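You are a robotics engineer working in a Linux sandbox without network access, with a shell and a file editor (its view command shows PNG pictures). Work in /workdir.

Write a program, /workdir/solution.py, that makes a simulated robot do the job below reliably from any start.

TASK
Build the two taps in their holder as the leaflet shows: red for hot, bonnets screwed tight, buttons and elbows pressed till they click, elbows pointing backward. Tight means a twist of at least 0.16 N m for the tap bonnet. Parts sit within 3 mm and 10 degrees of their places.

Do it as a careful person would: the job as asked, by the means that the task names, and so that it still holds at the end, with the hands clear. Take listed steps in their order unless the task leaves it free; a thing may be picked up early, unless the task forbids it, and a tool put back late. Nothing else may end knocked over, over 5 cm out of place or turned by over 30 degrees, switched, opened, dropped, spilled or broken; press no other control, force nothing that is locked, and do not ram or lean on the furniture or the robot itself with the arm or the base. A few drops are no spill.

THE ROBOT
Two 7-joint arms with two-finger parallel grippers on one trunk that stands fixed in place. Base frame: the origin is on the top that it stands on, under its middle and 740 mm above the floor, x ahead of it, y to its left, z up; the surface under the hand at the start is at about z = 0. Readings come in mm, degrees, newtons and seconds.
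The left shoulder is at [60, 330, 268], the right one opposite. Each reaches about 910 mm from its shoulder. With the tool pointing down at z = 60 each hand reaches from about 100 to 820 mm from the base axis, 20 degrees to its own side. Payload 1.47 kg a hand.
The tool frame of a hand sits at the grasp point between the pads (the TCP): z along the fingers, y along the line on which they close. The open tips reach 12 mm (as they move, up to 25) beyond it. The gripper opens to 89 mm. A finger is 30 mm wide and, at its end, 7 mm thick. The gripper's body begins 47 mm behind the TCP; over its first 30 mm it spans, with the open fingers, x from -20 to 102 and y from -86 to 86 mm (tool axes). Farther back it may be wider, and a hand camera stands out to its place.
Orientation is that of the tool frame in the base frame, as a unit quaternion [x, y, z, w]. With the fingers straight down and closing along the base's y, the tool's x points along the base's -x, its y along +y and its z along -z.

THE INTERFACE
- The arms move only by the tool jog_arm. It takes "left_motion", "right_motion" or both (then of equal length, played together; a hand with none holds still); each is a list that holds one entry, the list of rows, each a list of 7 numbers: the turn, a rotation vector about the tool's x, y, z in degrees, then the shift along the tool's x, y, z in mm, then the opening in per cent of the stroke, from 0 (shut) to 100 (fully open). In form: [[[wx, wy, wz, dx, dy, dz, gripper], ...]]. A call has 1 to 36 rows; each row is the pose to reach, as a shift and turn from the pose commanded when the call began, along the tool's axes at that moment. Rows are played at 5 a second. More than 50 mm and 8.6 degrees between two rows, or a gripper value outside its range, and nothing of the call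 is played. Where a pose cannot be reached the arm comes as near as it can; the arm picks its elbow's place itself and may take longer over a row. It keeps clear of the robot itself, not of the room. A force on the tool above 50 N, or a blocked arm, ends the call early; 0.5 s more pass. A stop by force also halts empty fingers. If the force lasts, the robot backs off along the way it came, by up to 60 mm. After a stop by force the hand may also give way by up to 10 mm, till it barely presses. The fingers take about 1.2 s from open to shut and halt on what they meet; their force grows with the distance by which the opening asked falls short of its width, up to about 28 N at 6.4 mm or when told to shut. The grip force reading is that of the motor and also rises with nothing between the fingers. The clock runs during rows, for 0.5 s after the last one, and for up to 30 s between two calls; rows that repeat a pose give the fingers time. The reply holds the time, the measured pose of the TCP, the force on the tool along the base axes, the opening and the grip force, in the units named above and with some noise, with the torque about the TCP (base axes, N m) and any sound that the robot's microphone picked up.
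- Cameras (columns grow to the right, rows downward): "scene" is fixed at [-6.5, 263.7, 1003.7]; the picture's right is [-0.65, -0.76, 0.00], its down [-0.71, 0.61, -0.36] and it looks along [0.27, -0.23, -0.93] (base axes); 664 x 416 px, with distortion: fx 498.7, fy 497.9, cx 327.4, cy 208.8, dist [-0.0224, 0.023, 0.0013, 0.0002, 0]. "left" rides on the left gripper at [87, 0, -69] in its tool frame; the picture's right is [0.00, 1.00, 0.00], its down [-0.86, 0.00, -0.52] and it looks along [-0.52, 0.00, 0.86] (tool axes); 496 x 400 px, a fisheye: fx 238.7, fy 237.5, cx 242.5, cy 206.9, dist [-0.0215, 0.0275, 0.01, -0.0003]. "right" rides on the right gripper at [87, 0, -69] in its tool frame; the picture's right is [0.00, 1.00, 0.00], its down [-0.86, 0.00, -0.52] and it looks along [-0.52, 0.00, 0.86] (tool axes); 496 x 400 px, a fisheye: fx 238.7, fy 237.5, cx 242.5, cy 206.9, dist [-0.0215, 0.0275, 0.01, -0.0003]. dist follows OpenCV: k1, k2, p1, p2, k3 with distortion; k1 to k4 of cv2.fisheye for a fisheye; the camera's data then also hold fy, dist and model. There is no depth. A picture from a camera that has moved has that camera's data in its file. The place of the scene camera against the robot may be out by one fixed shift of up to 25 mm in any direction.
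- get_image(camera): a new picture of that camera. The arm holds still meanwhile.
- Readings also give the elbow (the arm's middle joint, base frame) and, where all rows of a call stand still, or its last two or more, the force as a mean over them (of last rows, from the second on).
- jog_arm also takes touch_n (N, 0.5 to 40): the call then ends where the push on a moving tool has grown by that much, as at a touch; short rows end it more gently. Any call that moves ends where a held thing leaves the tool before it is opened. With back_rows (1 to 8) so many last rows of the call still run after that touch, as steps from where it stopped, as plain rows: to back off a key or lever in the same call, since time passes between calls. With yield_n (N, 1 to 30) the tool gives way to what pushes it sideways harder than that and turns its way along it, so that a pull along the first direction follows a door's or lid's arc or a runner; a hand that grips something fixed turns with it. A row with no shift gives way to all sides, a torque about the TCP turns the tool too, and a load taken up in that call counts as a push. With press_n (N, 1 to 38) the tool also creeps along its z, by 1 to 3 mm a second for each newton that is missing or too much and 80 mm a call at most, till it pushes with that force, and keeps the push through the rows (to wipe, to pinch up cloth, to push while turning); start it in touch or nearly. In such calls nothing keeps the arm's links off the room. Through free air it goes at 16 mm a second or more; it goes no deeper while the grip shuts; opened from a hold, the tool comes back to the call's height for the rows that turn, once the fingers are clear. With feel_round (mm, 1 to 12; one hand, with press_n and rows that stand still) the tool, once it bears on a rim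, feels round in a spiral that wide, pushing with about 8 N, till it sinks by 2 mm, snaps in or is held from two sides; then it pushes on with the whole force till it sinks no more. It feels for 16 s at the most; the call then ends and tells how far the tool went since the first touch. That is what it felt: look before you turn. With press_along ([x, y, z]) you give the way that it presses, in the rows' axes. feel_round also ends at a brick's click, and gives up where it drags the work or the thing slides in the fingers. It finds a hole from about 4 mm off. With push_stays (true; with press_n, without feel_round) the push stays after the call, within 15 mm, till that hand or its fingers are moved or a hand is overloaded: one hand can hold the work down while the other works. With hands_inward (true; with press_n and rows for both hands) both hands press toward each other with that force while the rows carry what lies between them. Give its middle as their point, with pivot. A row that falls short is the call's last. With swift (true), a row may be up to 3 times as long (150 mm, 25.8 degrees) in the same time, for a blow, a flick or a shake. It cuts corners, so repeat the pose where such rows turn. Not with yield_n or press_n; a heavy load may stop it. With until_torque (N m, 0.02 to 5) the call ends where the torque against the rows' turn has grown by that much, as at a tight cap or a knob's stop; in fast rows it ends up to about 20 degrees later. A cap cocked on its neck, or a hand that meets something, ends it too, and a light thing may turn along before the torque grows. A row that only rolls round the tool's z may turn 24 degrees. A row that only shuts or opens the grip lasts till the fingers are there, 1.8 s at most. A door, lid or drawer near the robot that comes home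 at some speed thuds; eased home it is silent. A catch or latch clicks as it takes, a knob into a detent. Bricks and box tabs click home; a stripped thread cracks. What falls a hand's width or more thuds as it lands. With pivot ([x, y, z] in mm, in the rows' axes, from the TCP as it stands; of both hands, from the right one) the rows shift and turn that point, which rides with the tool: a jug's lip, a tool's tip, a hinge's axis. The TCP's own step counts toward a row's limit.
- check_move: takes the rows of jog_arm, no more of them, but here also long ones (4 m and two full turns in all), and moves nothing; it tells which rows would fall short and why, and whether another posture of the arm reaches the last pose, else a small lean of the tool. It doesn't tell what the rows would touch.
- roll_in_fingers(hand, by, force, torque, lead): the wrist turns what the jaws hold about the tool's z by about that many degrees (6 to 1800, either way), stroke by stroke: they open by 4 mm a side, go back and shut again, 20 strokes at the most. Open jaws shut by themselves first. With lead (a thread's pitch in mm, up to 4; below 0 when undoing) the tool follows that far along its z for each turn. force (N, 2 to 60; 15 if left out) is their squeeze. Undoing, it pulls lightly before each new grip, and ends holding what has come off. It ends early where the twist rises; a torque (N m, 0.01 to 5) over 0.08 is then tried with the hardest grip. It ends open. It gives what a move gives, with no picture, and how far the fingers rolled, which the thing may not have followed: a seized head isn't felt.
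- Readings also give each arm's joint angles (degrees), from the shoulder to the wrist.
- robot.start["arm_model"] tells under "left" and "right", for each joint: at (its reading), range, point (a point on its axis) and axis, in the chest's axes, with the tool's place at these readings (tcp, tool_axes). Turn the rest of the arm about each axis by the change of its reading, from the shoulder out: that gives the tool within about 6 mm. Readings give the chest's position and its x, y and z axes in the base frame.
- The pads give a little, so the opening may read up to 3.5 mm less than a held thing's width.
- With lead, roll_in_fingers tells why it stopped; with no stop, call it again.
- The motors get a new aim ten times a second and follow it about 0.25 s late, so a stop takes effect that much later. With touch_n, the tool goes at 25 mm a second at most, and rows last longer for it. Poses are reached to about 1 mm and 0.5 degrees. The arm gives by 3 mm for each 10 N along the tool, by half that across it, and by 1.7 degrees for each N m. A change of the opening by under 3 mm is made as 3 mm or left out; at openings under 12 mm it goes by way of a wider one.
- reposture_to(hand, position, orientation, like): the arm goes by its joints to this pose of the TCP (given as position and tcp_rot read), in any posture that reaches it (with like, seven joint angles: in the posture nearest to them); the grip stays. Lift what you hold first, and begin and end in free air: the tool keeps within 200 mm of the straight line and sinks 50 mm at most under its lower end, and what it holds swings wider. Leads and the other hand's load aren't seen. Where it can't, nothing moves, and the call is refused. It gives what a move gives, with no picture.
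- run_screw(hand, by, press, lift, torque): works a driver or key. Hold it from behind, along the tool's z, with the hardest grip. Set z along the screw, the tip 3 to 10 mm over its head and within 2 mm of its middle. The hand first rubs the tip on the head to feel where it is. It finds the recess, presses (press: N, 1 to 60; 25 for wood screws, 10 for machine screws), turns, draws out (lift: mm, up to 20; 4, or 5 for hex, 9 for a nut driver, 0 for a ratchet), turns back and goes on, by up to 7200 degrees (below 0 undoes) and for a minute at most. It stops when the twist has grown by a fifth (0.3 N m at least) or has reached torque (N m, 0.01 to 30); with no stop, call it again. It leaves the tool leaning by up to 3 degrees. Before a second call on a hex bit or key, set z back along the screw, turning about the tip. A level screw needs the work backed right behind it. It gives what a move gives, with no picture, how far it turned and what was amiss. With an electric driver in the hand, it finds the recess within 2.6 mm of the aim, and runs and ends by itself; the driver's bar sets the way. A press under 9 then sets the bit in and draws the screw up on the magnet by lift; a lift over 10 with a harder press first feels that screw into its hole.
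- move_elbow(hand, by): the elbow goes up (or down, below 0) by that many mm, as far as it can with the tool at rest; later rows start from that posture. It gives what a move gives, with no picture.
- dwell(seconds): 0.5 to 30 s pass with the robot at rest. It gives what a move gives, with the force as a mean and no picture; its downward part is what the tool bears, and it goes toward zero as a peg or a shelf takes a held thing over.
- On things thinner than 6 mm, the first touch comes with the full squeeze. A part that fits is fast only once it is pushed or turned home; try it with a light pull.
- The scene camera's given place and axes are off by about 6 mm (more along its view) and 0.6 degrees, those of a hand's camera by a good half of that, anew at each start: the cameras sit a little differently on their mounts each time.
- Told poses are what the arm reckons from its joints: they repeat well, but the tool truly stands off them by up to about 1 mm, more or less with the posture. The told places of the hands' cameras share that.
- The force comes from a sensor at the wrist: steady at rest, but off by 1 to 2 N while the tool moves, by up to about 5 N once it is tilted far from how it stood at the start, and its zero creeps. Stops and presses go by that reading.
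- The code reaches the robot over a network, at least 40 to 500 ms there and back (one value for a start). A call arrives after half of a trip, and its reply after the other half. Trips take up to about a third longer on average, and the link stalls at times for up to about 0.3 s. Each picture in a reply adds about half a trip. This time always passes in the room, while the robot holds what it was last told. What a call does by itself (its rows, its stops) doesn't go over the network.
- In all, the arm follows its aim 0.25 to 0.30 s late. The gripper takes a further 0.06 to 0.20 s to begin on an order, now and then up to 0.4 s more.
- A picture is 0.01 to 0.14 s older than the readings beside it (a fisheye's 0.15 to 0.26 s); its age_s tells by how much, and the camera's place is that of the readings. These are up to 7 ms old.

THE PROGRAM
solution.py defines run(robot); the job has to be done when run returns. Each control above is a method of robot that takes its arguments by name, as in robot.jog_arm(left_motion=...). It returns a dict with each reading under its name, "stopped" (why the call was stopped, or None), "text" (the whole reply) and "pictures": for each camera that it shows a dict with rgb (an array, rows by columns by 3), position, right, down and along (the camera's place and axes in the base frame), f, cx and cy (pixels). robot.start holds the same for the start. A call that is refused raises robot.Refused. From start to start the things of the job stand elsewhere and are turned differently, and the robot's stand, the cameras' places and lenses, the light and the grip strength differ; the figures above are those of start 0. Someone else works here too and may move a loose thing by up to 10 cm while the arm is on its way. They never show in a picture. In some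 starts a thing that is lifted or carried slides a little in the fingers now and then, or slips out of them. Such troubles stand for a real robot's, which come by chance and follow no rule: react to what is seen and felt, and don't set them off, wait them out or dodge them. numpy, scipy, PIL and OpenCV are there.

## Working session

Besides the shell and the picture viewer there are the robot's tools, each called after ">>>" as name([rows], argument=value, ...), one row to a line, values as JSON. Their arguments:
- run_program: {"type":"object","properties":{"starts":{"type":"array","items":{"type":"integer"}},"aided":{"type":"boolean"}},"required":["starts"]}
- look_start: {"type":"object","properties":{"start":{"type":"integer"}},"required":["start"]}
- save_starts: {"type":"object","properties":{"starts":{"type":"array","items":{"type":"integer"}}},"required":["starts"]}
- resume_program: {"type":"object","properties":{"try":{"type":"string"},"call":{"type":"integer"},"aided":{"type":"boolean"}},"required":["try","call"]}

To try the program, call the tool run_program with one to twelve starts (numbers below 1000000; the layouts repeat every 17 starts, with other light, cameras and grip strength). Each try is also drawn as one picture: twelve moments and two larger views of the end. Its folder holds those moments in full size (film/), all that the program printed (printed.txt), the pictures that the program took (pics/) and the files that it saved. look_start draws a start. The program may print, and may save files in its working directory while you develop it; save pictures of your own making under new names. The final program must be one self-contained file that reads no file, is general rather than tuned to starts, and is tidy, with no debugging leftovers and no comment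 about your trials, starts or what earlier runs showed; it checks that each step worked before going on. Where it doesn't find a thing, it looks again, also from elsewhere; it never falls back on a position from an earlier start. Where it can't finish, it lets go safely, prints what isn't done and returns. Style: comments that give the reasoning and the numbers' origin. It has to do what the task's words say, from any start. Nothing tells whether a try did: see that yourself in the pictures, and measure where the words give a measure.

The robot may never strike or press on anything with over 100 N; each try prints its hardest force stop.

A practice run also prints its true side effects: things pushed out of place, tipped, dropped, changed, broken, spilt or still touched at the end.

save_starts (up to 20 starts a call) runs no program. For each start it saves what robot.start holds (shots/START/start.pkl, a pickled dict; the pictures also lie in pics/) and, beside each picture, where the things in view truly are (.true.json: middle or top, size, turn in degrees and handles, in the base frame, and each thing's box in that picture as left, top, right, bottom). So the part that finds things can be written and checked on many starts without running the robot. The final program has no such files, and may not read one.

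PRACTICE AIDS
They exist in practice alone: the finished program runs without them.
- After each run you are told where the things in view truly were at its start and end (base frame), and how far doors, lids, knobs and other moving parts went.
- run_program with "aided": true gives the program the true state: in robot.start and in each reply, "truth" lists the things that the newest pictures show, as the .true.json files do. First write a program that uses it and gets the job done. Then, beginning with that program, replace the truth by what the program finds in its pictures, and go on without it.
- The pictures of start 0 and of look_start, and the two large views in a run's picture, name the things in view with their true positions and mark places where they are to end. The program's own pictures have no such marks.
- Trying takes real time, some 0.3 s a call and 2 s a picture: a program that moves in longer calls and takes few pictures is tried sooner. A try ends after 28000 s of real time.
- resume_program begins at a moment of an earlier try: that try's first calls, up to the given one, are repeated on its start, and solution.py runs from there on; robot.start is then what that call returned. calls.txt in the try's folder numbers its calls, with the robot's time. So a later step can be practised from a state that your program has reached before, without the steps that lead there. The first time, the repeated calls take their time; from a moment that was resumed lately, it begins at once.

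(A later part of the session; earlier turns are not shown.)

```bash
cd /workdir; cat src/10_base.py src/40_parts.py src/50_holder.py src/80_job.py
```

```text
import contextlib
import itertools
import re

import cv2
import numpy as np
from scipy import ndimage, optimize, sparse, spatial
from scipy.spatial.transform import Rotation

X, Y, Z = np.eye(3)


class Trouble(Exception):
    """A step did not work out; the caller looks again and may try anew."""


class NoWay(Trouble):
    """An arm cannot get to a pose."""


# A fit to pictures that show too little ends in an error of numpy's or OpenCV's; that too is worth another look.
FAULTS = (Trouble, ValueError, IndexError, cv2.error)


# ---------------------------------------------------------------- geometry

def unit(v):
    return v / np.maximum(np.linalg.norm(v, axis=-1, keepdims=True), 1e-12)


def turn(axis, degrees):
    return Rotation.from_rotvec(np.asarray(axis, float) * degrees, degrees=True).as_matrix()


def rotvec(R):
    return Rotation.from_matrix(R).as_rotvec(degrees=True)


def heading(v):
    return np.degrees(np.arctan2(v[..., 1], v[..., 0]))


def wrap(degrees):
    return (degrees + 180) % 360 - 180


def pose(R=np.eye(3), p=(0, 0, 0)):
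    T = np.eye(4)
    T[:3, :3], T[:3, 3] = R, p
    return T


def shifted(T, by):
    return pose(T[:3, :3], T[:3, 3] + by)


def placed(T, points):
    """Points of a frame (or of a stack of frames) in the frame above it."""
    return points @ np.swapaxes(T[..., :3, :3], -1, -2) + (T[..., None, :3, 3] if T.ndim > 2 else T[:3, 3])


def tool_axes(yaw, lean=0.0):
    """Fingers down, the camera looking towards yaw; a lean above 0 raises the camera's side."""
    return turn(Z, yaw) @ turn(Y, lean) @ np.diag([-1.0, 1.0, -1.0])


def between(A, B, share):
    R = A[:3, :3] @ turn(rotvec(A[:3, :3].T @ B[:3, :3]), share)
    return pose(R, A[:3, 3] + share * (B[:3, 3] - A[:3, 3]))


# ---------------------------------------------------------------- the parts
#
# All sizes are in mm and were measured in close pictures. The holder's frame lies on the bench midway
# between its sockets, with x pointing backward (away from the labels) and y towards HOT. A part's frame
# lies in the middle of its lower end, with z pointing up when the part is fitted.

SIDES = {"red": 1, "blue": -1}
SPACING = 42.0        # from the middle to each tap
POST = 50.0           # from a tap back to the post that takes its elbow
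BOARD = 6.0           # top of the parts board
RAIL = 13.0           # top of the two short rails on it, where the washers lie
PLATE = 10.0          # top of the holder's plate, on which the block's legs come to stand
SOCKET_TOP = 26.0


def rod(radius, low, high, x=0.0, y=0.0):
    """An upright cylinder: its two ends and its radius."""
    return np.array([x, y, low], float), np.array([x, y, high], float), radius


def across(axis):
    """Two unit vectors square to an axis and to each other."""
    first = unit(np.cross(axis, Y if abs(axis[1]) < 0.9 else X))
    return np.array([first, np.cross(axis, first)])


class Shape:
    """A part as a set of cylinders, with the mouths of its bores and the turns in which it comes to rest."""

    def __init__(self, rods, rests, bores=(), coils=0, bulk=()):
        self.solid, self.coils = () if coils else rods, coils
        self.pieces = [placed(pose(np.c_[across(unit(b - a)).T, unit(b - a)], a), tube(radius, 0, np.linalg.norm(b - a), 1.0))
                       for a, b, radius in rods]
        self.cloud = np.concatenate([*bulk, *self.pieces])
        self.middle, self.height = self.cloud.mean(0), self.cloud[:, 2].max()
        self.rests = [pose(R, -(R @ self.middle) * (1, 1, 0) - (self.cloud @ R[2]).min() * Z) for R in rests]
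        self.round = all(not a[:2].any() and not b[:2].any() for a, b, _ in rods)
        self.radius = max(radius for _, _, radius in rods)
        rims = []
        for a, b, radius in rods:
            axis = unit(b - a)
            for share in np.linspace(0, 1, max(coils, 2)):
                rims.append(self.rim(a + share * (b - a), axis, radius, 1, 2 * share - 1))
        self.rims = np.concatenate(rims)
        self.mouths = [self.rim(np.array(middle, float), Z, radius, -1, way) for middle, radius, way in bores]

    @staticmethod
    def rim(middle, axis, radius, outward, upward):
        angle = np.linspace(0, 2 * np.pi, int(2.5 * radius) + 6, endpoint=False)
        out = np.c_[np.cos(angle), np.sin(angle)] @ across(axis)
        return np.stack([middle + radius * out, np.cross(axis, out), outward * out + upward * axis], 1)

    def edges(self, eyes):
        """For each eye: the edge points (place, direction, way out), which lie on the outline and which are in sight."""
        edges = [np.broadcast_to(rim, (len(eyes), *rim.shape)) for rim in (self.rims, *self.mouths)]
        for a, b, radius in self.solid:
            axis, count = unit(b - a), int(np.linalg.norm(b - a) / 2.5) + 1
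            away = eyes - a - np.outer((eyes - a) @ axis, axis)
            near = np.minimum(radius / (np.linalg.norm(away, axis=1, keepdims=True) + 1e-9), 1)
            for way in (1, -1):
                out = (near * unit(away) + way * np.sqrt(1 - near ** 2) * np.cross(axis, unit(away)))[:, None]
                points = a + (b - a) * (np.arange(count)[:, None] + 0.5) / count + radius * out
                edges.append(np.stack(np.broadcast_arrays(points, axis, out), 2))
        edges = np.concatenate(edges, 1)
        return edges, *self.misses(eyes, edges[:, :, 0] + 0.2 * edges[:, :, 2])

    def misses(self, eyes, points):
        """Which rays from the eyes through the points miss the shape altogether, and which do up to their point."""
        ray = points - eyes[:, None]
        outline, visible = np.ones((2, *ray.shape[:2]), bool)
        for a, b, radius in self.solid:
            # The stretch of each ray between the cylinder's ends, and the stretch within its wall.
            axis, length = unit(b - a), np.linalg.norm(b - a)
            start, rise = ((eyes - a) @ axis)[:, None], ray @ axis + 1e-9
            ends = np.sort([-start / rise, (length - start) / rise], 0)
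            flat, offset = ray @ across(axis).T, ((eyes - a) @ across(axis).T)[:, None]
            square = np.sum(flat ** 2, 2) + 1e-9
            nearest = -np.sum(flat * offset, 2) / square
            half = np.sqrt(np.maximum(nearest ** 2 - (np.sum(offset ** 2, 2) - radius ** 2) / square, 0))
            enter, leave = np.maximum(ends[0], nearest - half), np.minimum(ends[1], nearest + half)
            outline &= enter >= leave
            visible &= enter >= np.minimum(leave, 1)
        return outline, visible


UPRIGHT, LYING, UPSIDE_DOWN = np.eye(3), turn(Y, 90), turn(Y, 180)
TAPS = (SPACING, -SPACING)
# The block has two chambers on pegs, joined by a web, and behind each a post on a leg, joined to it by a pipe.
BLOCK = [piece for y in TAPS for piece in (rod(14.3, 18, 44, 0, y), rod(12.5, 44, 56, 0, y), rod(9, 24, 39, POST, y), rod(5.5, 39, 50, POST, y))]
BORES = [((0, y, 56), 9.65, 1) for y in TAPS]
SLIM = [piece for y in TAPS for piece in (rod(6, 0, 18, 0, y), rod(4, 0, 24, POST, y), (np.array([14, y, 32]), np.array([41, y, 32]), 5))]
SLIM += [(z * Z - 28 * Y, z * Z + 28 * Y, 4) for z in (26, 38)]
SHAPES = {
    "seal": Shape([rod(9, 0, 12)], [UPRIGHT, LYING]),
    # A plunger lies on the edge of its disc and the end of its stem.
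    "plunger": Shape([rod(8.5, 0, 5), rod(3, 5, 46)], [UPRIGHT, turn(Y, 97.5)]),
    "spring": Shape([rod(6, 0.5, 13.5)], [UPRIGHT], coils=5),
    "washer": Shape([rod(9, 0, 5)], [UPRIGHT, LYING]),
    "bonnet": Shape([rod(17.3, 0, 23.3)], [UPRIGHT, LYING, UPSIDE_DOWN], [((0, 0, 24), 3.5, 1), ((0, 0, 0), 12.5, -1)]),
    "button": Shape([rod(12, 0, 14)], [UPRIGHT, LYING]),
    # An elbow's nozzle points along its x; it lies on its socket and the nozzle's end, either way round.
    "elbow": Shape([rod(10.5, 0, 13), rod(9, 13, 27), (20 * Z, 20 * Z + 26.5 * X, 4.5)],
                   [LYING @ turn(Z, 76), LYING @ turn(Z, -76), UPRIGHT, UPSIDE_DOWN]),
    "block": Shape(BLOCK, [UPRIGHT], BORES, bulk=[box((-4, -SPACING, 22), (4, SPACING, 42), 1)] + [
        cloud for y in TAPS for cloud in (tube(9, 0, 18, 2, (0, y)), tube(4, 0, 24, 2, (POST, y)), box((0, y - 5, 27), (POST, y + 5, 38), 1))]),
    # To pick the block out from afar, the slim pieces count too. It tips away from its posts: on to the
    # sockets' rims, on to its chambers, or right over.
    "whole block": Shape(BLOCK + SLIM, [UPRIGHT, turn(Y, -24), turn(Y, -90), UPSIDE_DOWN], BORES),
    "chamber": Shape([rod(14.3, 18, 44), rod(12.5, 44, 56)], [UPRIGHT], [((0, 0, 56), 9.65, 1)], bulk=[tube(9, 0, 18, 2)]),
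}

# ---------------------------------------------------------------- the holder

def holder_edges(sockets):
    edges = []
    for colour, side in SIDES.items():
        middle, drop = np.array([-34, side * SPACING, PLATE + 0.2]), DROPS[colour]
        for way in (1, -1):
            edges.append(line(middle + way * 10 * X - 27 * Y, middle + way * 10 * X + 27 * Y, way * X, drop, 16))
            edges.append(line(middle + way * 27 * Y - 10 * X, middle + way * 27 * Y + 10 * X, way * Y, drop, 6))
        if sockets:
            edges.append(ring(np.array([0, side * SPACING, SOCKET_TOP]), 14.05, BRIGHT, 32))
    return np.concatenate(edges)


def holder_in(shot):
    """The holder's pose from its two labels, 54 by 20 mm each, or None."""
    labels = {colour: [] for colour in SIDES}
    for colour in SIDES:
        for outline in shot.blobs(colour):
            flat = shot.at_height(outline, PLATE)[:, :2].astype(np.float32)
            middle, size, angle = cv2.minAreaRect(flat)
            if abs(max(size) - 53) < 8 and abs(min(size) - 19) < 6 and shot.holds(outline).all():
                labels[colour].append((np.r_[middle, 0], angle + 90 * (size[1] > size[0])))
    for (hot, hot_angle), (cold, cold_angle) in itertools.product(labels["red"], labels["blue"]):
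        across = heading(hot - cold)
        askew = max(abs(wrap(2 * (angle - across))) / 2 for angle in (hot_angle, cold_angle))
        if abs(np.linalg.norm(hot - cold) - 2 * SPACING) < 9 and askew < 12:
            R = turn(Z, across - 90)
            return pose(R, (hot + cold) / 2 + R @ (34, 0, 0))
    return None


def view_of(point, yaw, lean, distance, off):
    """The tool pose whose camera sees the point from a distance, off degrees from the tool's z."""
    R = tool_axes(yaw, lean)
    return pose(R, point - R @ (CAMERA + distance * turn(Y, -off) @ Z))


def calibrate(arm, shots):
    """Fits the camera's mount and the holder's pose, as this arm reckons it, to pictures from all round."""
    sightings = [(shot, holder_in(shot)) for shot in shots]
    sightings = [(shot, T) for shot, T in sightings if T is not None]
    if len(sightings) < 5:
        raise Trouble(f"the {arm.side} camera saw the holder's labels in too few pictures")
    shots, first = [shot for shot, _ in sightings], sightings[0][1]
    labels = np.array([(-34, SPACING, PLATE), (-34, -SPACING, PLATE)])
    pixels = [shot.project(placed(T, labels)) for shot, T in sightings]
    spread = np.r_[8, 8, 8, 0.5, 0.5, 0.5, 1, 20, 20, 1, 5]
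    start = np.zeros(len(spread))

    def place(x, shot):
        x = x + start
        shot.mount(x[:7])
        return shifted(first @ pose(turn(Z, x[10])), x[7:10])

    def label_misses(x):
        poses = [place(x, shot) for shot in shots]
        return np.r_[np.ravel([shot.project(placed(T, labels)) - uv for shot, T, uv in zip(shots, poses, pixels)]), x / spread]

    # The mount may be 10 mm out, too far for edges to find each other, so the labels' middles go first.
    start = optimize.least_squares(label_misses, np.zeros(len(spread)), loss="soft_l1").x
    edges = holder_edges(sockets=True)
    x, agree = adjust(place, lambda eye: edges, spread, shots, (3, 2, 2))
    if agree < 0.6:
        raise Trouble(f"the {arm.side} camera's pictures of the holder do not agree")
    arm.mount, arm.holder = (x + start)[:7], place(x, shots[0])



# ---------------------------------------------------------------- the job

# The leaflet's steps; all but the first are done for both taps.
STEPS = [("block", "white")] + [(kind, colour) for kind in ("seal", "plunger", "spring", "washer", "bonnet", "button", "elbow")
                                for colour in SIDES]
# How high a part's lower end stands over the holder's foot in the finished tap.
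HOME = {"block": 10, "seal": 38, "plunger": 50, "spring": 55, "washer": 69.5, "bonnet": 56, "button": 88, "elbow": 50.3}
COLOURS = {"block": "white", "seal": "orange", "spring": "steel", "washer": "brass", "bonnet": "white"}
TWIST = 0.28   # N m; well over the 0.16 asked for, and under half of what the thread bears


def glints(chamber, shots):
    """Whether grey wire glints over a plunger's coloured disc.

    Against the chamber's white rim, the grey there spreads by 0.3 to 0.4 with a spring and by 0.1 to 0.2 without.
    """
    spreads = []
    for shot in shots:
        mouth, rim = (shot.project(placed(chamber.T, points)) for points in (tube(8, 56, 56, 0.7), ring(56 * Z, 11, BRIGHT)[:, 0]))
        disc = mouth[np.linalg.norm((shot.at_height(mouth, HOME["spring"]) - chamber.middle)[:, :2], axis=1) < 7.5]
        grey = (shot.rgb / shot.cast).min(2)
        spreads.append(np.ptp(np.percentile(shot.sample(disc[None], grey), (30, 90))) / np.median(shot.sample(rim[None], grey)))
    return np.median(spreads) > 0.22


class Job:
    def __init__(self, robot):
        self.clicks = []
        self.arms = [Arm(robot, side, self.clicks) for side in ("left", "right")]
        for arm, other in (self.arms, self.arms[::-1]):
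            arm.other = other
        self.bench = Bench(self.arms)
        # The block and the tops of the stems have play. Where they were last seen is kept in the holder's frame.
        self.block, self.stems = pose(p=PLATE * Z), {}
        self.done = []
        self.doubted = np.zeros(3)   # where a part last seemed to have gone from

    @property
    def arm(self):
        """The arm that is out."""
        return min(self.arms, key=lambda arm: arm.parked)

    def seat(self, kind, tap, arm=None):
        """The frame under a part's place, level with the holder's foot: on the map, or as an arm finds it."""
        point = np.array([POST * (kind == "elbow"), SPACING * SIDES.get(tap, 0), 50])
        if arm is None or kind == "block":
            return (arm or self.bench).holder @ pose(p=point * (1, 1, 0))
        return arm.holder @ pose(turn(Z, heading(self.block[:3, 0])), placed(self.block, point) * (1, 1, 0))

    def part(self, kind, tap, height, arm=None):
        return Part(kind, COLOURS.get(kind, tap), shifted(self.seat(kind, tap, arm), height * Z))

    def bring(self, kind, tap):
        """Finds a part, takes it to its seat, with a stop on the way if need be, and lets go of it there."""
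        bench, seat = self.bench, self.seat(kind, tap)
        for _ in range(4):
            part, best = find(kind, tap, seat, self.arms, bench)
            arm, grip = best.arm, best.grip
            arm.travel(standing_off(grip.pick), bench.room(), grip.open)
            # One picture can mislead: a part that is then found in the same place again is taken.
            if not still_there(arm, part) and np.linalg.norm(part.middle - self.doubted) > 2:
                self.doubted = part.middle
                raise Trouble("it is no longer where it was seen")
            pick(arm, grip)
            bench.forget(part)
            room = bench.room()
            try:
                if best.stop is None:
                    target = self.seat(kind, tap, arm)
                    entry = placed(arm.holder, self.stems[tap]) if kind in ("spring", "washer", "bonnet") else target[:3, 3]
                    return insert(arm, grip, seat, target, entry, room)
                put_down(arm, grip, best.stop, room)
                bench.loose.append(Part(kind, part.colour, best.stop, 1.0))
            except FAULTS:
                arm.wait()
                if holds(arm, grip):
                    self.set_aside(arm, grip, room)
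                    arm.barred.append(grip.pick)
                    raise
                place = (arm.pose @ grip.held)[:3, 3]
                let_go(arm, grip)
                # What is lost over the seat may have fallen into it.
                if np.linalg.norm((place - seat[:3, 3])[:2]) < 20:
                    return
                bench.missed.append((kind, place))
                raise
        raise Trouble("it cannot be taken to its place")

    def set_aside(self, arm, grip, room):
        """Sets a held part down: where it was, else on a clearing, else straight under the hand."""
        part, lowered = grip.part, on_bench(grip, grip.pick[:3, :3])[0]
        for T in [part.T] + [shifted(lowered, place) for place in self.bench.clearings(room)[:3]] + [None]:
            with contextlib.suppress(NoWay):
                if T is None:
                    arm.move(shifted(arm.aim, -arm.aim[2, 3] * Z), step=4, touch_n=TOUCH)
                    T = arm.pose @ grip.held
                    let_go(arm, grip)
                else:
                    put_down(arm, grip, T, room)
                return self.bench.loose.append(Part(part.kind, part.colour, T, 1.0))

    def look(self, kind, tap):
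        """Looks at the block and at a part that should stand on it; gives the part as seen."""
        arm = self.arm
        point = shifted(self.seat(kind, tap), 60 * Z)[:3, 3]
        shots = look_round(arm, self.bench, point, 150, 3, arm.pose[:3, :3])
        if len(shots) < 2:
            arm = arm.other
            shots = look_round(arm, self.bench, point, 150, 3, tool_axes(heading(point - arm.foot) + 90 * arm.sign))
        part = self.part(kind, tap, SEATS[kind][1], arm)
        if kind in ("bonnet", "button", "elbow"):
            poses = np.array([self.part(kind, tap, height, arm).T @ pose(turn(Z, spin))
                              for height in np.arange(HOME[kind], SEATS[kind][1] + 4, 1.5)
                              for spin in ([0] if part.shape.round else range(0, 360, 8))])
            part = match(kind, part.colour, poses, shots, 1.2, 1.2)[0]
        others = [self.part(*step, HOME[step[0]], arm) for step in self.done if step[0] in ("bonnet", "button", "elbow")]
        block = refine(Part("block", "white", shifted(arm.holder, PLATE * Z)), shots, tilt=0.3, rise=0.3,
                       among=others + [part] * (kind in ("bonnet", "button", "elbow")))
        local = np.linalg.inv(arm.holder) @ block.T
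        if block.score > 0.3 and np.linalg.norm(local[:3, 3] - PLATE * Z) < 2.5 and np.linalg.norm(rotvec(local[:3, :3])) < 3:
            self.block = local
        elif kind != "block":
            raise Trouble("the block does not sit in its holder")
        if kind in ("plunger", "spring", "washer"):
            chamber = Part("chamber", "white", shifted(self.seat(kind, tap, arm), PLATE * Z))
            plunger = refine(self.part("plunger", tap, HOME["plunger"], arm), shots, tilt=2, rise=3,
                             among=[chamber] + [part] * (kind == "washer"))
            self.stems[tap] = placed(np.linalg.inv(arm.holder) @ plunger.T, plunger.shape.height * Z)
            if kind == "spring":
                # A spring that has missed the stem pushes the plunger over.
                return Part(kind, part.colour, part.T, plunger.score > 0.5 and glints(chamber, shots))
            return plunger if kind == "plunger" else refine(part, shots, tilt=3, rise=3, among=[plunger])
        if kind == "seal":
            # Deep in the chamber it shows only by its colour, which must not reach up the wall.
            tints = [(shot, shot.tints(["orange"])[..., 0]) for shot in shots]
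            face, mouth = placed(part.T, tube(5, 12, 12, 2)), placed(part.T, tube(9, 28, 28, 1))
            part.score = max(float(shot.sample(shot.project(face)[None], tint).mean()) for shot, tint in tints)
            for shot, tint in tints:
                wall = mouth[np.linalg.norm(shot.at_height(shot.project(mouth), part.T[2, 3] + 12) - face.mean(0), axis=1) > 11.5]
                if len(wall) > 15:
                    part.score -= float(shot.sample(shot.project(wall)[None], tint).mean())
            return part
        return block if kind == "block" else refine(part, shots, tilt=3, rise=3)

    def sits(self, kind, tap):
        """The part's pose on its seat, if it is seen to stand there, loose or home; else None."""
        part = self.look(kind, tap)
        if kind == "seal" and part.score < 0:
            # It has jammed askew in the mouth, where flat fingertips set it straight.
            self.push(kind, tap, SEATS[kind][0], 6)
            part = self.look(kind, tap)
        off = np.linalg.inv(self.seat(kind, tap, self.arm)) @ part.T
        if (part.score > 0.3 and HOME[kind] - 2.5 < off[2, 3] < SEATS[kind][1] + 3
                and np.hypot(*off[:2, 3]) < 3 and off[2, 2] > 0.99):
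            return off
        return None

    def over(self, kind, tap, height):
        return {arm: shifted(self.seat(kind, tap, arm), height * Z)[:3, 3] for arm in self.arms}

    def screw(self, tap, height):
        """Screws a bonnet down a turn at a time; the hand drifts as it rolls, so it is set on anew for each."""
        room, width = self.bench.room(), GRIPS["bonnet"][2]
        points = self.over("bonnet", tap, height + 7 + reach(width))
        # The robot rolls in strokes of half a turn; if the wrist has no range for that, it swings the elbow low.
        arm, yaw = upright(self.arms, points, range(0, 360, 30), range(15, -196, -35), (width, width + 10), room)
        # The thread's pitch is 2 mm and it is four turns long.
        for turns in range(7):
            at = pose(tool_axes(yaw), points[arm] - min(2 * turns, height - HOME["bonnet"]) * Z)
            arm.travel(standing_off(at), room, width + 10)
            stop = arm.move(at, step=4, touch_n=TOUCH + 2)
            stop = stop or arm.call("roll_in_fingers", hand=arm.side, by=360, force=25, torque=TWIST, lead=2)["stopped"]
            arm.aim = arm.pose
            arm.move(standing_off(arm.aim), step=10)
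            if stop:
                return "torque asked for" in stop
        return False

    def aim_elbow(self, tap, spin):
        """Takes a loose elbow by its top, with the nozzle between the fingers, and turns it by spin."""
        room, spins = self.bench.room(), np.linspace(0, spin, int(abs(spin) / 20) + 2)
        # Held this high, the links of the fingers pass over the buttons.
        points = self.over("elbow", tap, 71 + reach(18))
        nozzle = heading(self.bench.holder[:3, 0]) - spin
        arm, yaw = upright(self.arms, points, (nozzle, nozzle + 180), spins, (18, 28), room)
        at = pose(tool_axes(yaw), points[arm])
        arm.travel(standing_off(at), room, 28)
        if not arm.move(at, step=3, touch_n=TOUCH):
            arm.fingers(0)
            arm.move(*(pose(tool_axes(yaw + spin), points[arm]) for spin in spins[1:]))
            arm.fingers(28)
        arm.move(standing_off(arm.aim), step=10)

    def push(self, kind, tap, top, most):
        """Presses on a part, whose top stands at a height, with no more than a force."""
        points, room = self.over(kind, tap, top + reach(0)), self.bench.room()
        arm, yaw = upright(self.arms, points, range(0, 360, 30), (0,), (0,), room)
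        press(arm, pose(tool_axes(yaw), points[arm]), most, room)

    def fit(self, kind, tap):
        """One step of the leaflet: it is worked on, and looked at after each go, till it is seen to be done."""
        name = kind if kind == "block" else f"{tap} tap's {kind}"
        brought, fast, troubles = False, False, []
        self.bench.tried = []
        for arm in self.arms:
            arm.barred = []
        for _ in range(12):
            try:
                if not brought:
                    self.clicks.clear()
                    self.bring(kind, tap)
                    self.bench.fitted.append(self.part(kind, tap, SEATS[kind][1]))
                    brought, fast = True, SEATS[kind][1] == HOME[kind]
                T = self.sits(kind, tap)
                if T is None:
                    brought = False
                    self.bench.missed.append((kind, self.bench.fitted.pop().middle))
                    raise Trouble("it is not on its seat")
                spin = -heading((self.block @ T)[:3, 0]) if kind == "elbow" else 0
                if abs(spin) > (7 if fast else 4):
                    # Turning an elbow undoes its catch.
                    fast = False
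                    self.aim_elbow(tap, spin)
                elif fast and T[2, 3] < HOME[kind] + (1.5 if kind == "bonnet" else 3):
                    self.bench.fitted[-1] = self.part(kind, tap, HOME[kind])
                    return self.done.append((kind, tap))
                elif kind == "bonnet":
                    fast = self.screw(tap, T[2, 3])
                else:
                    # A button clicks at about 10 N and an elbow at about 22; either stands 1 mm higher till then.
                    self.push(kind, tap, HOME[kind] + SHAPES[kind].height + 1, 24 if kind == "button" else 36)
                    # The click may also have come earlier, as the part was set on.
                    fast = self.clicks[-1:] == [True]
            except FAULTS as trouble:
                print(f"The {name}: {trouble}.")
                troubles.append(str(trouble))
                if troubles.count(troubles[-1]) > 4:
                    break
        raise Trouble(f"the {name} could not be fitted")

    def clear_hands(self):
        for arm in self.arms:
            # An arm that finds no way to its rest has at least risen clear.
            with contextlib.suppress(Trouble):
                if not arm.parked:
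                    arm.park(self.bench.room())


def run(robot):
    job = Job(robot)
    try:
        survey(job.arms, job.bench)
        for step in STEPS:
            job.fit(*step)
        print("Both taps are built.")
    except FAULTS as trouble:
        print(f"Stopped: {trouble}. Not done:", ", ".join(f"{kind} ({tap})" for kind, tap in STEPS[len(job.done):]))
    job.clear_hands()
```

```bash
cd /workdir; cat src/60_finding.py
```

```text
# ---------------------------------------------------------------- finding the parts

KINDS = {"orange": ["seal"], "brass": ["washer"], "red": ["plunger", "button", "elbow"],
         "blue": ["plunger", "button", "elbow"]}


class Part:
    """A part: its kind, its colour (white or steel if it has no strong one), its pose and how well that fits."""

    def __init__(self, kind, colour, T, score=0.0):
        self.kind, self.colour, self.T, self.score = kind, colour, T, score
        self.shape = SHAPES[kind]

    @property
    def middle(self):
        return placed(self.T, self.shape.middle)

    @property
    def cloud(self):
        return placed(self.T, self.shape.cloud)

    def end_for_end(self):
        return Part(self.kind, self.colour, self.T @ pose(UPSIDE_DOWN, self.shape.height * Z), self.score)

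    def edges(self, eye, among=()):
        """The edge points that show from an eye, among other parts: the outline by its colour, creases by their shading."""
        edges, outline, visible = (array[0] for array in self.shape.edges(eye[None]))
        for other in among:
            T = np.linalg.inv(other.T) @ self.T
            visible &= other.shape.misses(placed(T, eye[None]), placed(T, edges[None, :, 0] + edges[:, 2]))[1][0]
        drops = outline[:, None, None] * np.array(DROPS.get(self.colour, (0, 0, 0)))
        return np.concatenate([edges, drops], 1)[visible]


def best_views(shots, point, radius, count=6):
    """The nearest pictures that show all round a point."""
    around = point + radius * np.array([X, -X, Y, -Y, 0.5 * Z, -0.3 * Z])
    shots = sorted(shots, key=lambda shot: np.linalg.norm(shot.eye - point))
    return [shot for shot in shots[:3 * count] if unit(shot.eye - point)[2] > 0.55 and shot.sees(around).all()][:count]


def edge_field(shot, colour, window, zoom):
    """Where a part of the colour may have an edge in a window of a picture, with zoom pixels to the millimetre."""
    if colour in HUES:
        # The colour's strength is scaled to run from 0 to 1; blurred as it is, its edge then has a slope of a quarter.
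        strength = np.maximum(cv2.GaussianBlur(shot.rgb[window] / shot.cast, (0, 0), 0.8) @ np.float32(DROPS[colour]), 0)
        most, tint = (cv2.dilate(image, np.ones((7, 7))) for image in (strength, shot.tints([colour], window)))
        return -4 * np.dstack(np.gradient(strength)[::-1]) * (tint / (most + 3))[..., None]
    # White and steel may be lighter or darker than what is behind them, so only an edge's direction counts.
    texture = shot.texture(1.0 if colour == "steel" else 0.6, window)
    field = texture[..., :2] / (texture[..., 2:] + 8 * shot.grain)
    # Wire glints in spots, which tells a coil from the straight edge of something else.
    return field * np.minimum(shot.spots(1.5 * zoom, window) / 1.5, 1)[..., None] if colour == "steel" else field


def match(kind, colour, poses, views, within, step):
    """Of the poses, each shifted on the level by up to within, the one whose edges the pictures bear out best."""
    shape, steps = SHAPES[kind], np.arange(-within, within + 0.01, step)
    offsets = np.array([(x, y, 0) for x in steps for y in steps if np.hypot(x, y) < within + step])
    scores, counts = np.zeros((len(poses), len(offsets))), np.zeros(len(poses))
    middle = placed(poses, shape.middle[None]).mean((0, 1))
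    for shot in views:
        edges, outline, visible = shape.edges(placed(np.linalg.inv(poses), shot.eye[None])[:, 0])
        shows = outline if colour in HUES else visible
        which = np.nonzero(shows)[0]
        uv, _, normal = shot.trace(carried(poses[which], edges[shows]))
        pixels = uv[:, None] + (shot.project(middle + offsets) - shot.project(middle))
        low, high = (np.clip(bound, 0, shot.rgb.shape[1::-1]).astype(int) for bound in (uv.min(0) - 30, uv.max(0) + 30))
        field = edge_field(shot, colour, np.s_[low[1]:high[1], low[0]:high[0]], shot.scale[0] / np.linalg.norm(middle - shot.eye))
        if colour not in HUES:
            normal = np.c_[normal[:, 0] ** 2 - normal[:, 1] ** 2, 2 * normal[:, 0] * normal[:, 1]]
        fits = np.einsum("ijk,ik->ij", shot.sample(pixels - low, field), normal.astype(np.float32))
        scores += np.add.reduceat(fits, np.searchsorted(which, np.arange(len(poses))))
        counts += shows.sum(1)
    # An edge that is not there counts against the pose, so that a larger shape does not win by its size.
    # Few things lie upside down, so that needs more proof.
    gain = scores - (((0.05 if shape.coils else 0.3) + 0.08 * (poses[:, 2, 2] < -0.5)) * counts)[:, None]
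    best, offset = np.unravel_index(gain.argmax(), gain.shape)
    return Part(kind, colour, shifted(poses[best], offsets[offset]), scores[best, offset] / counts[best]), gain.max() / len(views)


def recognise(kinds, colour, place, floors, shots, within=6.0):
    """The part, in one of its resting poses near a place, that fits the pictures best; None if they do not show it."""
    fits = []
    for kind in kinds:
        shape = SHAPES[kind]
        views = best_views(shots, place * (1, 1, 0) + (floors[0] + shape.middle[2]) * Z, shape.radius + 5)
        poses = np.array([pose(turn(Z, yaw), (*place[:2], floor)) @ rest for floor in floors for rest in shape.rests
                          for yaw in ([0] if shape.round and abs(rest[2, 2]) > 0.99 else range(0, 360, 15))])
        if views:
            fits.append(match(kind, colour, poses, views, within, 1.2))
    return max(fits, key=lambda fit: fit[1])[0] if fits else None


def lying_spring(middle, views):
    """The spring that best fits lying near a point. From above, its upper wires are stripes 3.5 mm apart."""
    steps, yaws = np.arange(-18, 18.1, 0.5), np.arange(0, 180, 7.5)
    offsets = np.stack(np.meshgrid(steps, steps, [3.5], indexing="ij"), -1)[:, :, 0]
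    waves = np.exp(2j * np.pi / 3.5 * (offsets @ turn(Z, yaws[:, None])[:, :, 0].T))
    stripes = np.zeros(waves.shape)
    for shot in views:
        light = shot.sample(shot.project(middle + offsets), shot.light())
        light -= cv2.GaussianBlur(light, (0, 0), 4)
        stripes += np.abs(ndimage.gaussian_filter(light[..., None] * waves, (7, 7, 0))) / len(views)
    stripes[np.linalg.norm(offsets, axis=2) > 11] = 0
    i, j, k = np.unravel_index(stripes.argmax(), stripes.shape)
    # The wire's helix runs 5 degrees askew. A standing spring has stripes every way, which counts against it;
    # what is left is 0.03 or more for a lying one and under 0.02 for an edge of something else.
    T = pose(turn(Z, yaws[k] - 5) @ LYING, middle + offsets[i, j] * (1, 1, 0)) @ pose(p=-SHAPES["spring"].middle)
    return Part("spring", "steel", T, 12 * (stripes[i, j, k] - 2.5 * np.median(stripes[i, j])))


def spring_at(place, floors, shots):
    """The spring, standing or lying, that fits a place best; None if the pictures do not show the place."""
    standing = recognise(["spring"], "steel", place, floors, shots, 3.6)
    if standing is None:
        return None
    lying = lying_spring(standing.middle - Z, best_views(shots, standing.middle, 10, 4))
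    return lying if lying.score > 0.3 else standing


def refine(part, shots, tilt=0.0, rise=0.0, among=()):
    """Fits a part's pose closely, by the edges that other parts do not hide.

    tilt (degrees) and rise (mm) say how freely it may leave the pose it has.
    """
    middle, start = part.middle, part.T
    if part.shape.coils:
        # Thin wire has no edges to speak of, so the search is repeated in finer steps.
        views = best_views(shots, middle, 10) or shots
        return match(part.kind, part.colour, start[None], views, 1.5, 0.3)[0] if abs(start[2, 2]) > 0.9 else lying_spring(middle, views)

    def place(x, shot):
        return pose(turn(x[3:], 1), middle + x[:3]) @ shifted(start, -middle)

    x, agree = adjust(place, lambda eye: part.edges(eye, among), np.array([5, 5, rise, tilt, tilt, 15]) + 0.001, shots, (3, 2, 2))
    return Part(part.kind, part.colour, place(x, None), agree)


def settle(part, shots):
    """A loose part's pose, closely. It lies as it would on a level unless it plainly leans on an edge."""
    free = part
    for _ in range(2):
        free = refine(free, shots, tilt=10, rise=3)
    leaning = np.linalg.norm(rotvec(free.T[:3, :3] @ part.T[:3, :3].T)[:2]) > 8
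    level = refine(part, shots, rise=0.5)
    part = free if leaning and free.score > level.score + 0.05 else level
    return part.end_for_end() if part.kind == "button" and hole_below(part, shots) < 0 else part


def hole_below(button, shots):
    """Above 0 if the dark hole that takes the stem is in the button's lower end, as far as either end shows."""
    proof = 0.0
    for shot, (height, out) in itertools.product(shots, ((0, -1), (button.shape.height, 1))):
        face = placed(button.T, ring(height * Z, 8, BRIGHT)[:, 0])
        facing = out * button.T[:3, 2] @ unit(shot.eye - face.mean(0))
        if facing > 0.2 and shot.sees(face).all():
            # From the side the hole is a mere slit, so the darkest spot near the middle stands for it.
            bright = cv2.GaussianBlur(shot.rgb.max(2), (0, 0), 0.7)
            hole, face = (shot.sample(shot.project(points)[None], bright) for points in (placed(button.T, tube(3, height - 1, height + 1, 0.7)), face))
            # It has 0.55 of the face's brightness, against 0.95 on the plain end.
            proof -= out * facing * (0.76 - hole.min() / np.median(face))
    return proof


def looked_down_on(shot, grid, z):
    """The window of a grid that lies under a picture, its points at a height, and how well the picture shows each."""
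    window = tuple(slice(*np.searchsorted(axis, middle + np.array([-1.2, 1.2]) * shot.eye[2]))
                   for axis, middle in zip((grid[:, 0, 0], grid[0, :, 1]), shot.eye))
    points = grid[window] + z * Z
    return window, points, shot.sees(points) * np.clip(unit(shot.eye - points)[..., 2] - 0.6, 0, 1)


def plan_views(shots, low, high, levels):
    """Maps of the bench at some heights, 2 mm to a cell: each strong colour, how spotted it is and how dark."""
    grid = np.stack(np.meshgrid(*(np.arange(a, b, 2.0) for a, b in zip(low, high)), [0], indexing="ij"), -1)[:, :, 0]
    total = np.zeros((len(levels), *grid.shape[:2], 7), np.float32)
    for shot in shots:
        light = shot.light()
        images = shot.tints(HUES), np.dstack([shot.spots(3 * shot.scale[0] / shot.eye[2]),
                                              np.percentile(light[:220], 75) - light, np.ones_like(light)])
        for level, z in zip(total, levels):
            window, points, weight = looked_down_on(shot, grid, z)
            if weight.size:
                uv = shot.project(points)
                level[window] += weight[..., None] * np.dstack([shot.sample(uv, image) for image in images])
    maps = np.moveaxis(total[..., :-1] / (total[..., -1:] + 0.03), -1, 0)
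    return grid, dict(zip((*HUES, "spots", "dark"), maps), seen=total[0, ..., -1])


def edge_maps(shots, grid, levels):
    """Maps of the direction of edges, at twice its angle; an edge is sharp only in the map of its own height."""
    total, seen = np.zeros((len(levels), *grid.shape[:2]), np.complex64), np.zeros((len(levels), *grid.shape[:2]), np.float32)
    for shot in shots:
        texture = shot.texture(1.0)
        field = texture[..., :2] / (texture[..., 2:] + 8 * shot.grain)
        for k, z in enumerate(levels):
            window, points, weight = looked_down_on(shot, grid, z)
            if weight.size:
                uv = shot.project(points)
                ahead = unit(shot.project(points + X) - uv) @ (1, 1j)
                total[k][window] -= weight * (shot.sample(uv, field) @ (1, -1j)) * ahead ** 2
                seen[k][window] += weight
    return total / (seen + 0.1)


def block_in(shots, grid, floors):
    """The block, standing or fallen, that fits best anywhere over a grid; None if none does."""
    shape, (rows, columns), best = SHAPES["whole block"], grid.shape[:2], Part("block", "white", pose())
    maps = np.pad(edge_maps(shots, grid, range(0, 106, 5)), ((0, 0), (40, 40), (40, 40)))
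    for floor, rest in itertools.product(floors, shape.rests):
        edges, _, visible = shape.edges(placed(np.linalg.inv(rest), 400 * Z[None]))
        edges = edges[visible & (np.abs(edges[:, :, 1] @ rest[2, :3]) < 0.5)][::3]
        for T in (pose(turn(Z, yaw), floor * Z) @ rest for yaw in range(0, 360, 4)):
            cells = np.rint(placed(T, edges[:, 0]) / (2, 2, 5)).astype(int) + (40, 40, 0)
            ways = (unit(edges[:, 1] @ T[:2, :3].T) @ (1, -1j)).astype(np.complex64) ** 2
            score = sum(way * maps[k, i:i + rows, j:j + columns] for (i, j, k), way in zip(cells, ways)).real / len(ways)
            if score.max() > best.score:
                best = Part("block", "white", shifted(T, grid.reshape(-1, 3)[score.argmax()]), score.max())
    views = best_views(shots, best.middle, 20)
    if not views:
        return None
    poses = np.array([pose(turn(Z, yaw), best.middle) @ shifted(best.T, -best.middle) for yaw in range(-3, 4)])
    best = Part("block", "white", match("whole block", "white", poses, views, 2.4, 1.2)[0].T)
    # Unless it stands upright on the bench, it may lean on anything.
    free = best.T[2, 2] < 0.99 or best.T[2, 3] > 1
    for _ in range(2):
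        best = refine(best, views, tilt=10 * free, rise=3 * free)
    return best if best.score > 0.35 else None


def board_in(shots, grid, dark):
    """The parts board, a dark rectangle of 220 by 190 mm, or None."""
    # What a disc of 70 mm cannot enter is a part at the board's edge.
    inner = ndimage.distance_transform_edt(ndimage.binary_fill_holes(dark)) > 17
    labels, count = ndimage.label(inner)
    for label in range(1, count + 1):
        middle, size, angle = cv2.minAreaRect(grid[labels == label][:, :2].astype(np.float32))
        if abs(min(size) + 70 - 190) < 15 and abs(max(size) + 70 - 220) < 15:
            first = pose(turn(Z, angle + 90 * (size[1] > size[0])), (*middle, 0))
            corners = np.array([(110, 95, BOARD), (-110, 95, BOARD), (-110, -95, BOARD), (110, -95, BOARD)])
            edges = np.concatenate([line(a, b, np.cross(unit(b - a), Z), -BRIGHT, 20) for a, b in zip(corners, np.roll(corners, -1, 0))])

            def place(x, shot):
                return first @ pose(turn(Z, x[2]), (*x[:2], 0))

            return place(adjust(place, lambda eye: edges, (5, 5, 3), best_views(shots, first[:3, 3], 20), (4, 2))[0], None)
    return None


class Bench:
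    """What is known to stand where."""

    def __init__(self, arms):
        # The mast between the arms with its foot and bracket, and the arms' feet with their flanges and plugs.
        # A wall behind the mast keeps the arms in front of it.
        self.fixed = [tube(30, 600, 600, 1.5), tube(50, 48, 48, 1.5), box((-110, -35, 103), (67, 35, 103), 1.5),
                      box((-250, -25, 600), (0, 25, 600), 1.5)]
        self.fixed += [cloud + arm.foot for arm in arms for cloud in (
            tube(65, 22, 22, 1.5), tube(50, 200, 200, 1.5), box((-100, -40, 70), (-45, 40, 70), 1.5))]
        self.holder = self.board = None
        self.missed = []   # the kinds of the parts that have gone missing, and where they last were
        self.sweeps = 0    # how often the whole bench has been searched for one
        self.tried = []    # the places from which the part that is now wanted was to be taken
        self.clutter, self.rails, self.pegs = [], [], []
        self.loose, self.fitted = [], []
        self.specks = []   # small grey things, which may be springs that were not seen well enough

    def room(self, without=None):
        clouds = self.fixed + self.clutter + self.rails + self.pegs
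        clouds += [part.cloud for part in self.loose + self.fitted if part is not without]
        clouds += [tube(3, 10, 10, 1) + speck.T[:3, 3] for speck in self.specks if speck is not without]
        if self.holder is not None:
            # The plate, the tabs by which it is screwed down, and the sockets.
            clouds += [placed(self.holder, cloud) for cloud in (
                box((-49, -84, PLATE), (67, 84, PLATE), 1), box((-12, -104, PLATE), (12, 104, PLATE), 1),
                *(tube(14, SOCKET_TOP, SOCKET_TOP, 1, (0, y)) for y in TAPS))]
        if self.board is not None:
            clouds.append(placed(self.board, box((-110, -95, BOARD), (110, 95, BOARD), 1)))
        # Till stock is taken, the block counts as the tallest loose part; any part may come to stand on the board.
        tallest = max([SHAPES["bonnet"].height] + [part.shape.height for part in self.loose]) if self.clutter else 56
        return Room(clouds, tallest + BOARD + 4)

    def floors(self, point, margin=12):
        """The heights on which something at a point may stand."""
        heights = [0.0]
        for T, middle, half, top in ((self.board, (0, 0), (110, 95), BOARD), (self.holder, (9, 0), (58, 84), PLATE)):
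            if T is not None:
                inside = (half - np.abs(placed(np.linalg.inv(T), point)[:2] - middle)).min()
                heights = [top] if inside > margin else heights + [top] * int(inside > -margin)
        return heights

    def clearings(self, room):
        """Places on the bare bench near the holder with 50 mm free all round, the roomiest first."""
        free = ndimage.distance_transform_edt(room.grown[1] == 0)
        places = np.array([(x, self.holder[1, 3] + y, 0) for x in range(160, 481, 20) for y in range(-400, 401, 20)])
        width = free.take(room.cells(places)).clip(None, 130) - np.linalg.norm(places - self.holder[:3, 3], axis=1) / 20
        found = []
        for place in places[np.argsort(-width)]:
            if free.take(room.cells(place)) > 50 and all(np.linalg.norm(place - other) > 90 for other in found):
                found.append(place)
        return found

    def candidates(self, kind, colour):
        """The loose parts that may be the one wanted, the likeliest first; one that was tried in vain may be a false sighting."""
        parts = [part for part in self.loose if part.kind == kind and (part.colour == colour or part.colour not in SIDES)]
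        specks = [speck for speck in self.specks if speck.kind == kind and speck.score > 0]
        return sorted(parts + specks, key=lambda part: (
            sum(np.linalg.norm(part.middle - place) < 8 for place in self.tried), part in specks, -part.score))

    def forget(self, part):
        self.loose, self.specks = ([other for other in group if other is not part] for group in (self.loose, self.specks))

    def chart(self, shots):
        """Takes stock of the whole bench. The parts lie within 490 mm to either side of the holder."""
        points = clutter_in(shots)
        leaflet, on_it = leaflet_in(points)
        points = points[~on_it]
        # What the pictures do not cover is kept clear of: the wall 445 mm behind the holder, the bins along it left
        # of the leaflet, cartons there from 630 mm ahead of the robot, and the next workplace's leaflet to either side.
        x, y = self.holder[:2, 3]
        unseen = [box((x + 445, -1000, 2000), (850, 1000, 2000), 2), box((min(x + 395, 630), y + 225, 100), (750, 900, 100), 2),
                  *(box((x + 170, y + side * 560, 280), (750, y + side * 1000, 280), 2) for side in (1, -1))]
        # What is higher than the block, the tallest of the parts, is clutter for sure.
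        self.clutter = [leaflet, filled(points[points[:, 2] > 64]), *unseen]
        self.scan(shots, np.array([300, y, 0]), np.array([340, 490]), close=False)
        # Low edges that belong to no part are clutter too.
        parts = spatial.KDTree(np.concatenate([part.cloud[:, :2] for part in self.loose] + [np.zeros((1, 2))]))
        self.clutter.append(filled(points[parts.query(points[:, :2])[0] > 16]))
        things = spatial.KDTree(np.concatenate(self.clutter)[:, :2])
        self.specks = [speck for speck in self.specks if things.query(speck.middle[:2])[0] > 10]

    def scan(self, shots, middle, half, close):
        """Looks for loose parts within half (x and y) of a point, and takes down what it finds."""
        grid, maps = plan_views(shots, middle[:2] - half, middle[:2] + half, (7, 20))
        local = placed(np.linalg.inv(self.holder), grid)
        local[..., 1] = np.abs(local[..., 1])
        if self.board is None:
            self.board = board_in(shots, grid, (maps["dark"][0] > 0.4) & (np.abs(local[..., :2] - (9, 0)) > (64, 90)).any(-1))
        # Nothing is looked for at the rim of what was seen, nor off the bench, which ends 345 mm in front of
        # the holder and 550 to its right, nor among the things of the next workplace to the left.
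        seen, off = maps["seen"] > (0.5 if close else 0.2), grid - self.holder[:3, 3]
        inner = ndimage.binary_erosion(seen, iterations=8) & (off[..., 0] > -345) & (off[..., 1] > -545) & (off[..., 1] < 510)
        taken = ~seen | (np.linalg.norm(local[..., :2] - (0, SPACING), axis=-1) < 16)

        def cells(points):
            return tuple(np.rint((points[..., :2] - grid[0, 0, :2]) / 2).astype(int).clip(0, np.array(taken.shape) - 1).T)

        def take(cloud, margin):
            free = np.ones_like(taken)
            free[cells(cloud)] = False
            taken[ndimage.distance_transform_edt(free) <= margin / 2] = True

        def peaks(level, least):
            spots = maps["spots"][level]
            top = (spots == ndimage.maximum_filter(spots, 7)) & (spots > least) & inner & ~taken
            return grid[top][np.argsort(-spots[top])]

        take(np.concatenate(self.fixed + self.clutter + [part.cloud for part in self.fitted]), 3)
        label = (np.abs(local[..., :2] - (-34, SPACING)) < (14, 31)).all(-1)
        found = []
        for colour, kinds in KINDS.items():
            labels, count = ndimage.label((maps[colour].max(0) > 0.5) & ~taken & ~(label & (colour in SIDES)))
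            for patch in (labels == k + 1 for k in range(count)):
                # The smallest part, a washer on its edge, covers 90 square mm; an elbow, blurred by its height, 1300.
                if 12 < patch.sum() < 400 and inner[patch].any():
                    place = grid[patch].mean(0)
                    part = recognise(kinds, colour, place, self.floors(place) + [RAIL] * (colour == "brass"), shots)
                    if part is not None and part.score > 0.35:
                        found.append(part)
        if self.board is not None and not self.rails:
            # Rails and pegs are as dark as the board. A rail lies under each washer, a peg 55 mm from it across the board's middle.
            for part in found:
                if part.kind == "washer" and part.T[2, 3] > PLATE + 1:
                    x, y, _ = placed(np.linalg.inv(self.board), part.middle)
                    self.rails.append(placed(self.board, box((x - 15, y - 4, RAIL), (x + 15, y + 4, RAIL), 1)))
                    self.pegs.append(placed(self.board, tube(3.5, 15, 15, 1, (x - 55 * np.sign(x), y))))
        for cloud in [part.cloud for part in found] + self.rails:
            take(cloud, 5)
        # The labels' letters, the screws in the tabs and the corners of plate and board make spots too.
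        taken |= label | (np.linalg.norm(local[..., :2] - (0, 97), axis=-1) < 14)
        take(placed(self.holder, np.array([(x, y, 0) for x in (-49, 67) for y in (-84, 84)])), 6)
        if self.board is not None:
            take(placed(self.board, np.array([(x, y, 0) for x in (-110, 110) for y in (-95, 95)])), 6)
        block = None if self.fitted else block_in(shots, grid, (0, PLATE, 20))
        if block is not None:
            found.append(block)
            take(block.cloud, 8)
        for place in peaks(1, 2.5):
            if not taken[cells(place)]:
                # A lying bonnet makes spots only at its corners, 21 mm from its middle.
                part = recognise(["bonnet"], "white", place, self.floors(place), shots, 21)
                if part is not None and part.score > 0.5 and not taken[cells(part.middle)]:
                    found.append(part)
                    take(part.cloud, 6)
        specks = []
        take(np.concatenate(self.clutter), 10)
        for place in peaks(0, 1.8):
            part = None if taken[cells(place)] else spring_at(place, self.floors(place), shots)
            on_peg = any(np.linalg.norm((peg.mean(0) - place)[:2]) < 6 for peg in self.pegs)
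            if part is not None and part.score > (0.5 if on_peg else 0.3):
                found.append(part)
                take(part.cloud, 4)
            elif part is not None:
                # From afar a spring on the grey bench is no more than a speck; on the dark board it mostly stands out.
                likely = 0 if close or on_peg else 0.3 if max(self.floors(place, 0)) else 1
                specks.append(Part("spring", "steel", pose(p=place + max(self.floors(place, 0)) * Z),
                                   likely * (part.score + 0.1 * maps["spots"][0][cells(place)])))

        def same_place(a, b):
            return np.linalg.norm((a.middle - b.middle)[:2]) < 12

        # Close pictures show their middle well. Elsewhere they are no better than those before, and a miss proves nothing.
        known = [part for part in self.loose if not close or np.linalg.norm((part.middle - middle)[:2]) > 45]
        found = [new for new in found if not any(same_place(old, new) and old.kind != new.kind and old.score > new.score for old in known)]
        self.loose = [old for old in known if not any(same_place(old, new) for new in found)] + found
        self.specks = [speck for speck in [old for old in self.specks if not inner[cells(old.middle)]] + specks
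                       if not any(same_place(speck, part) for part in self.loose)]
```

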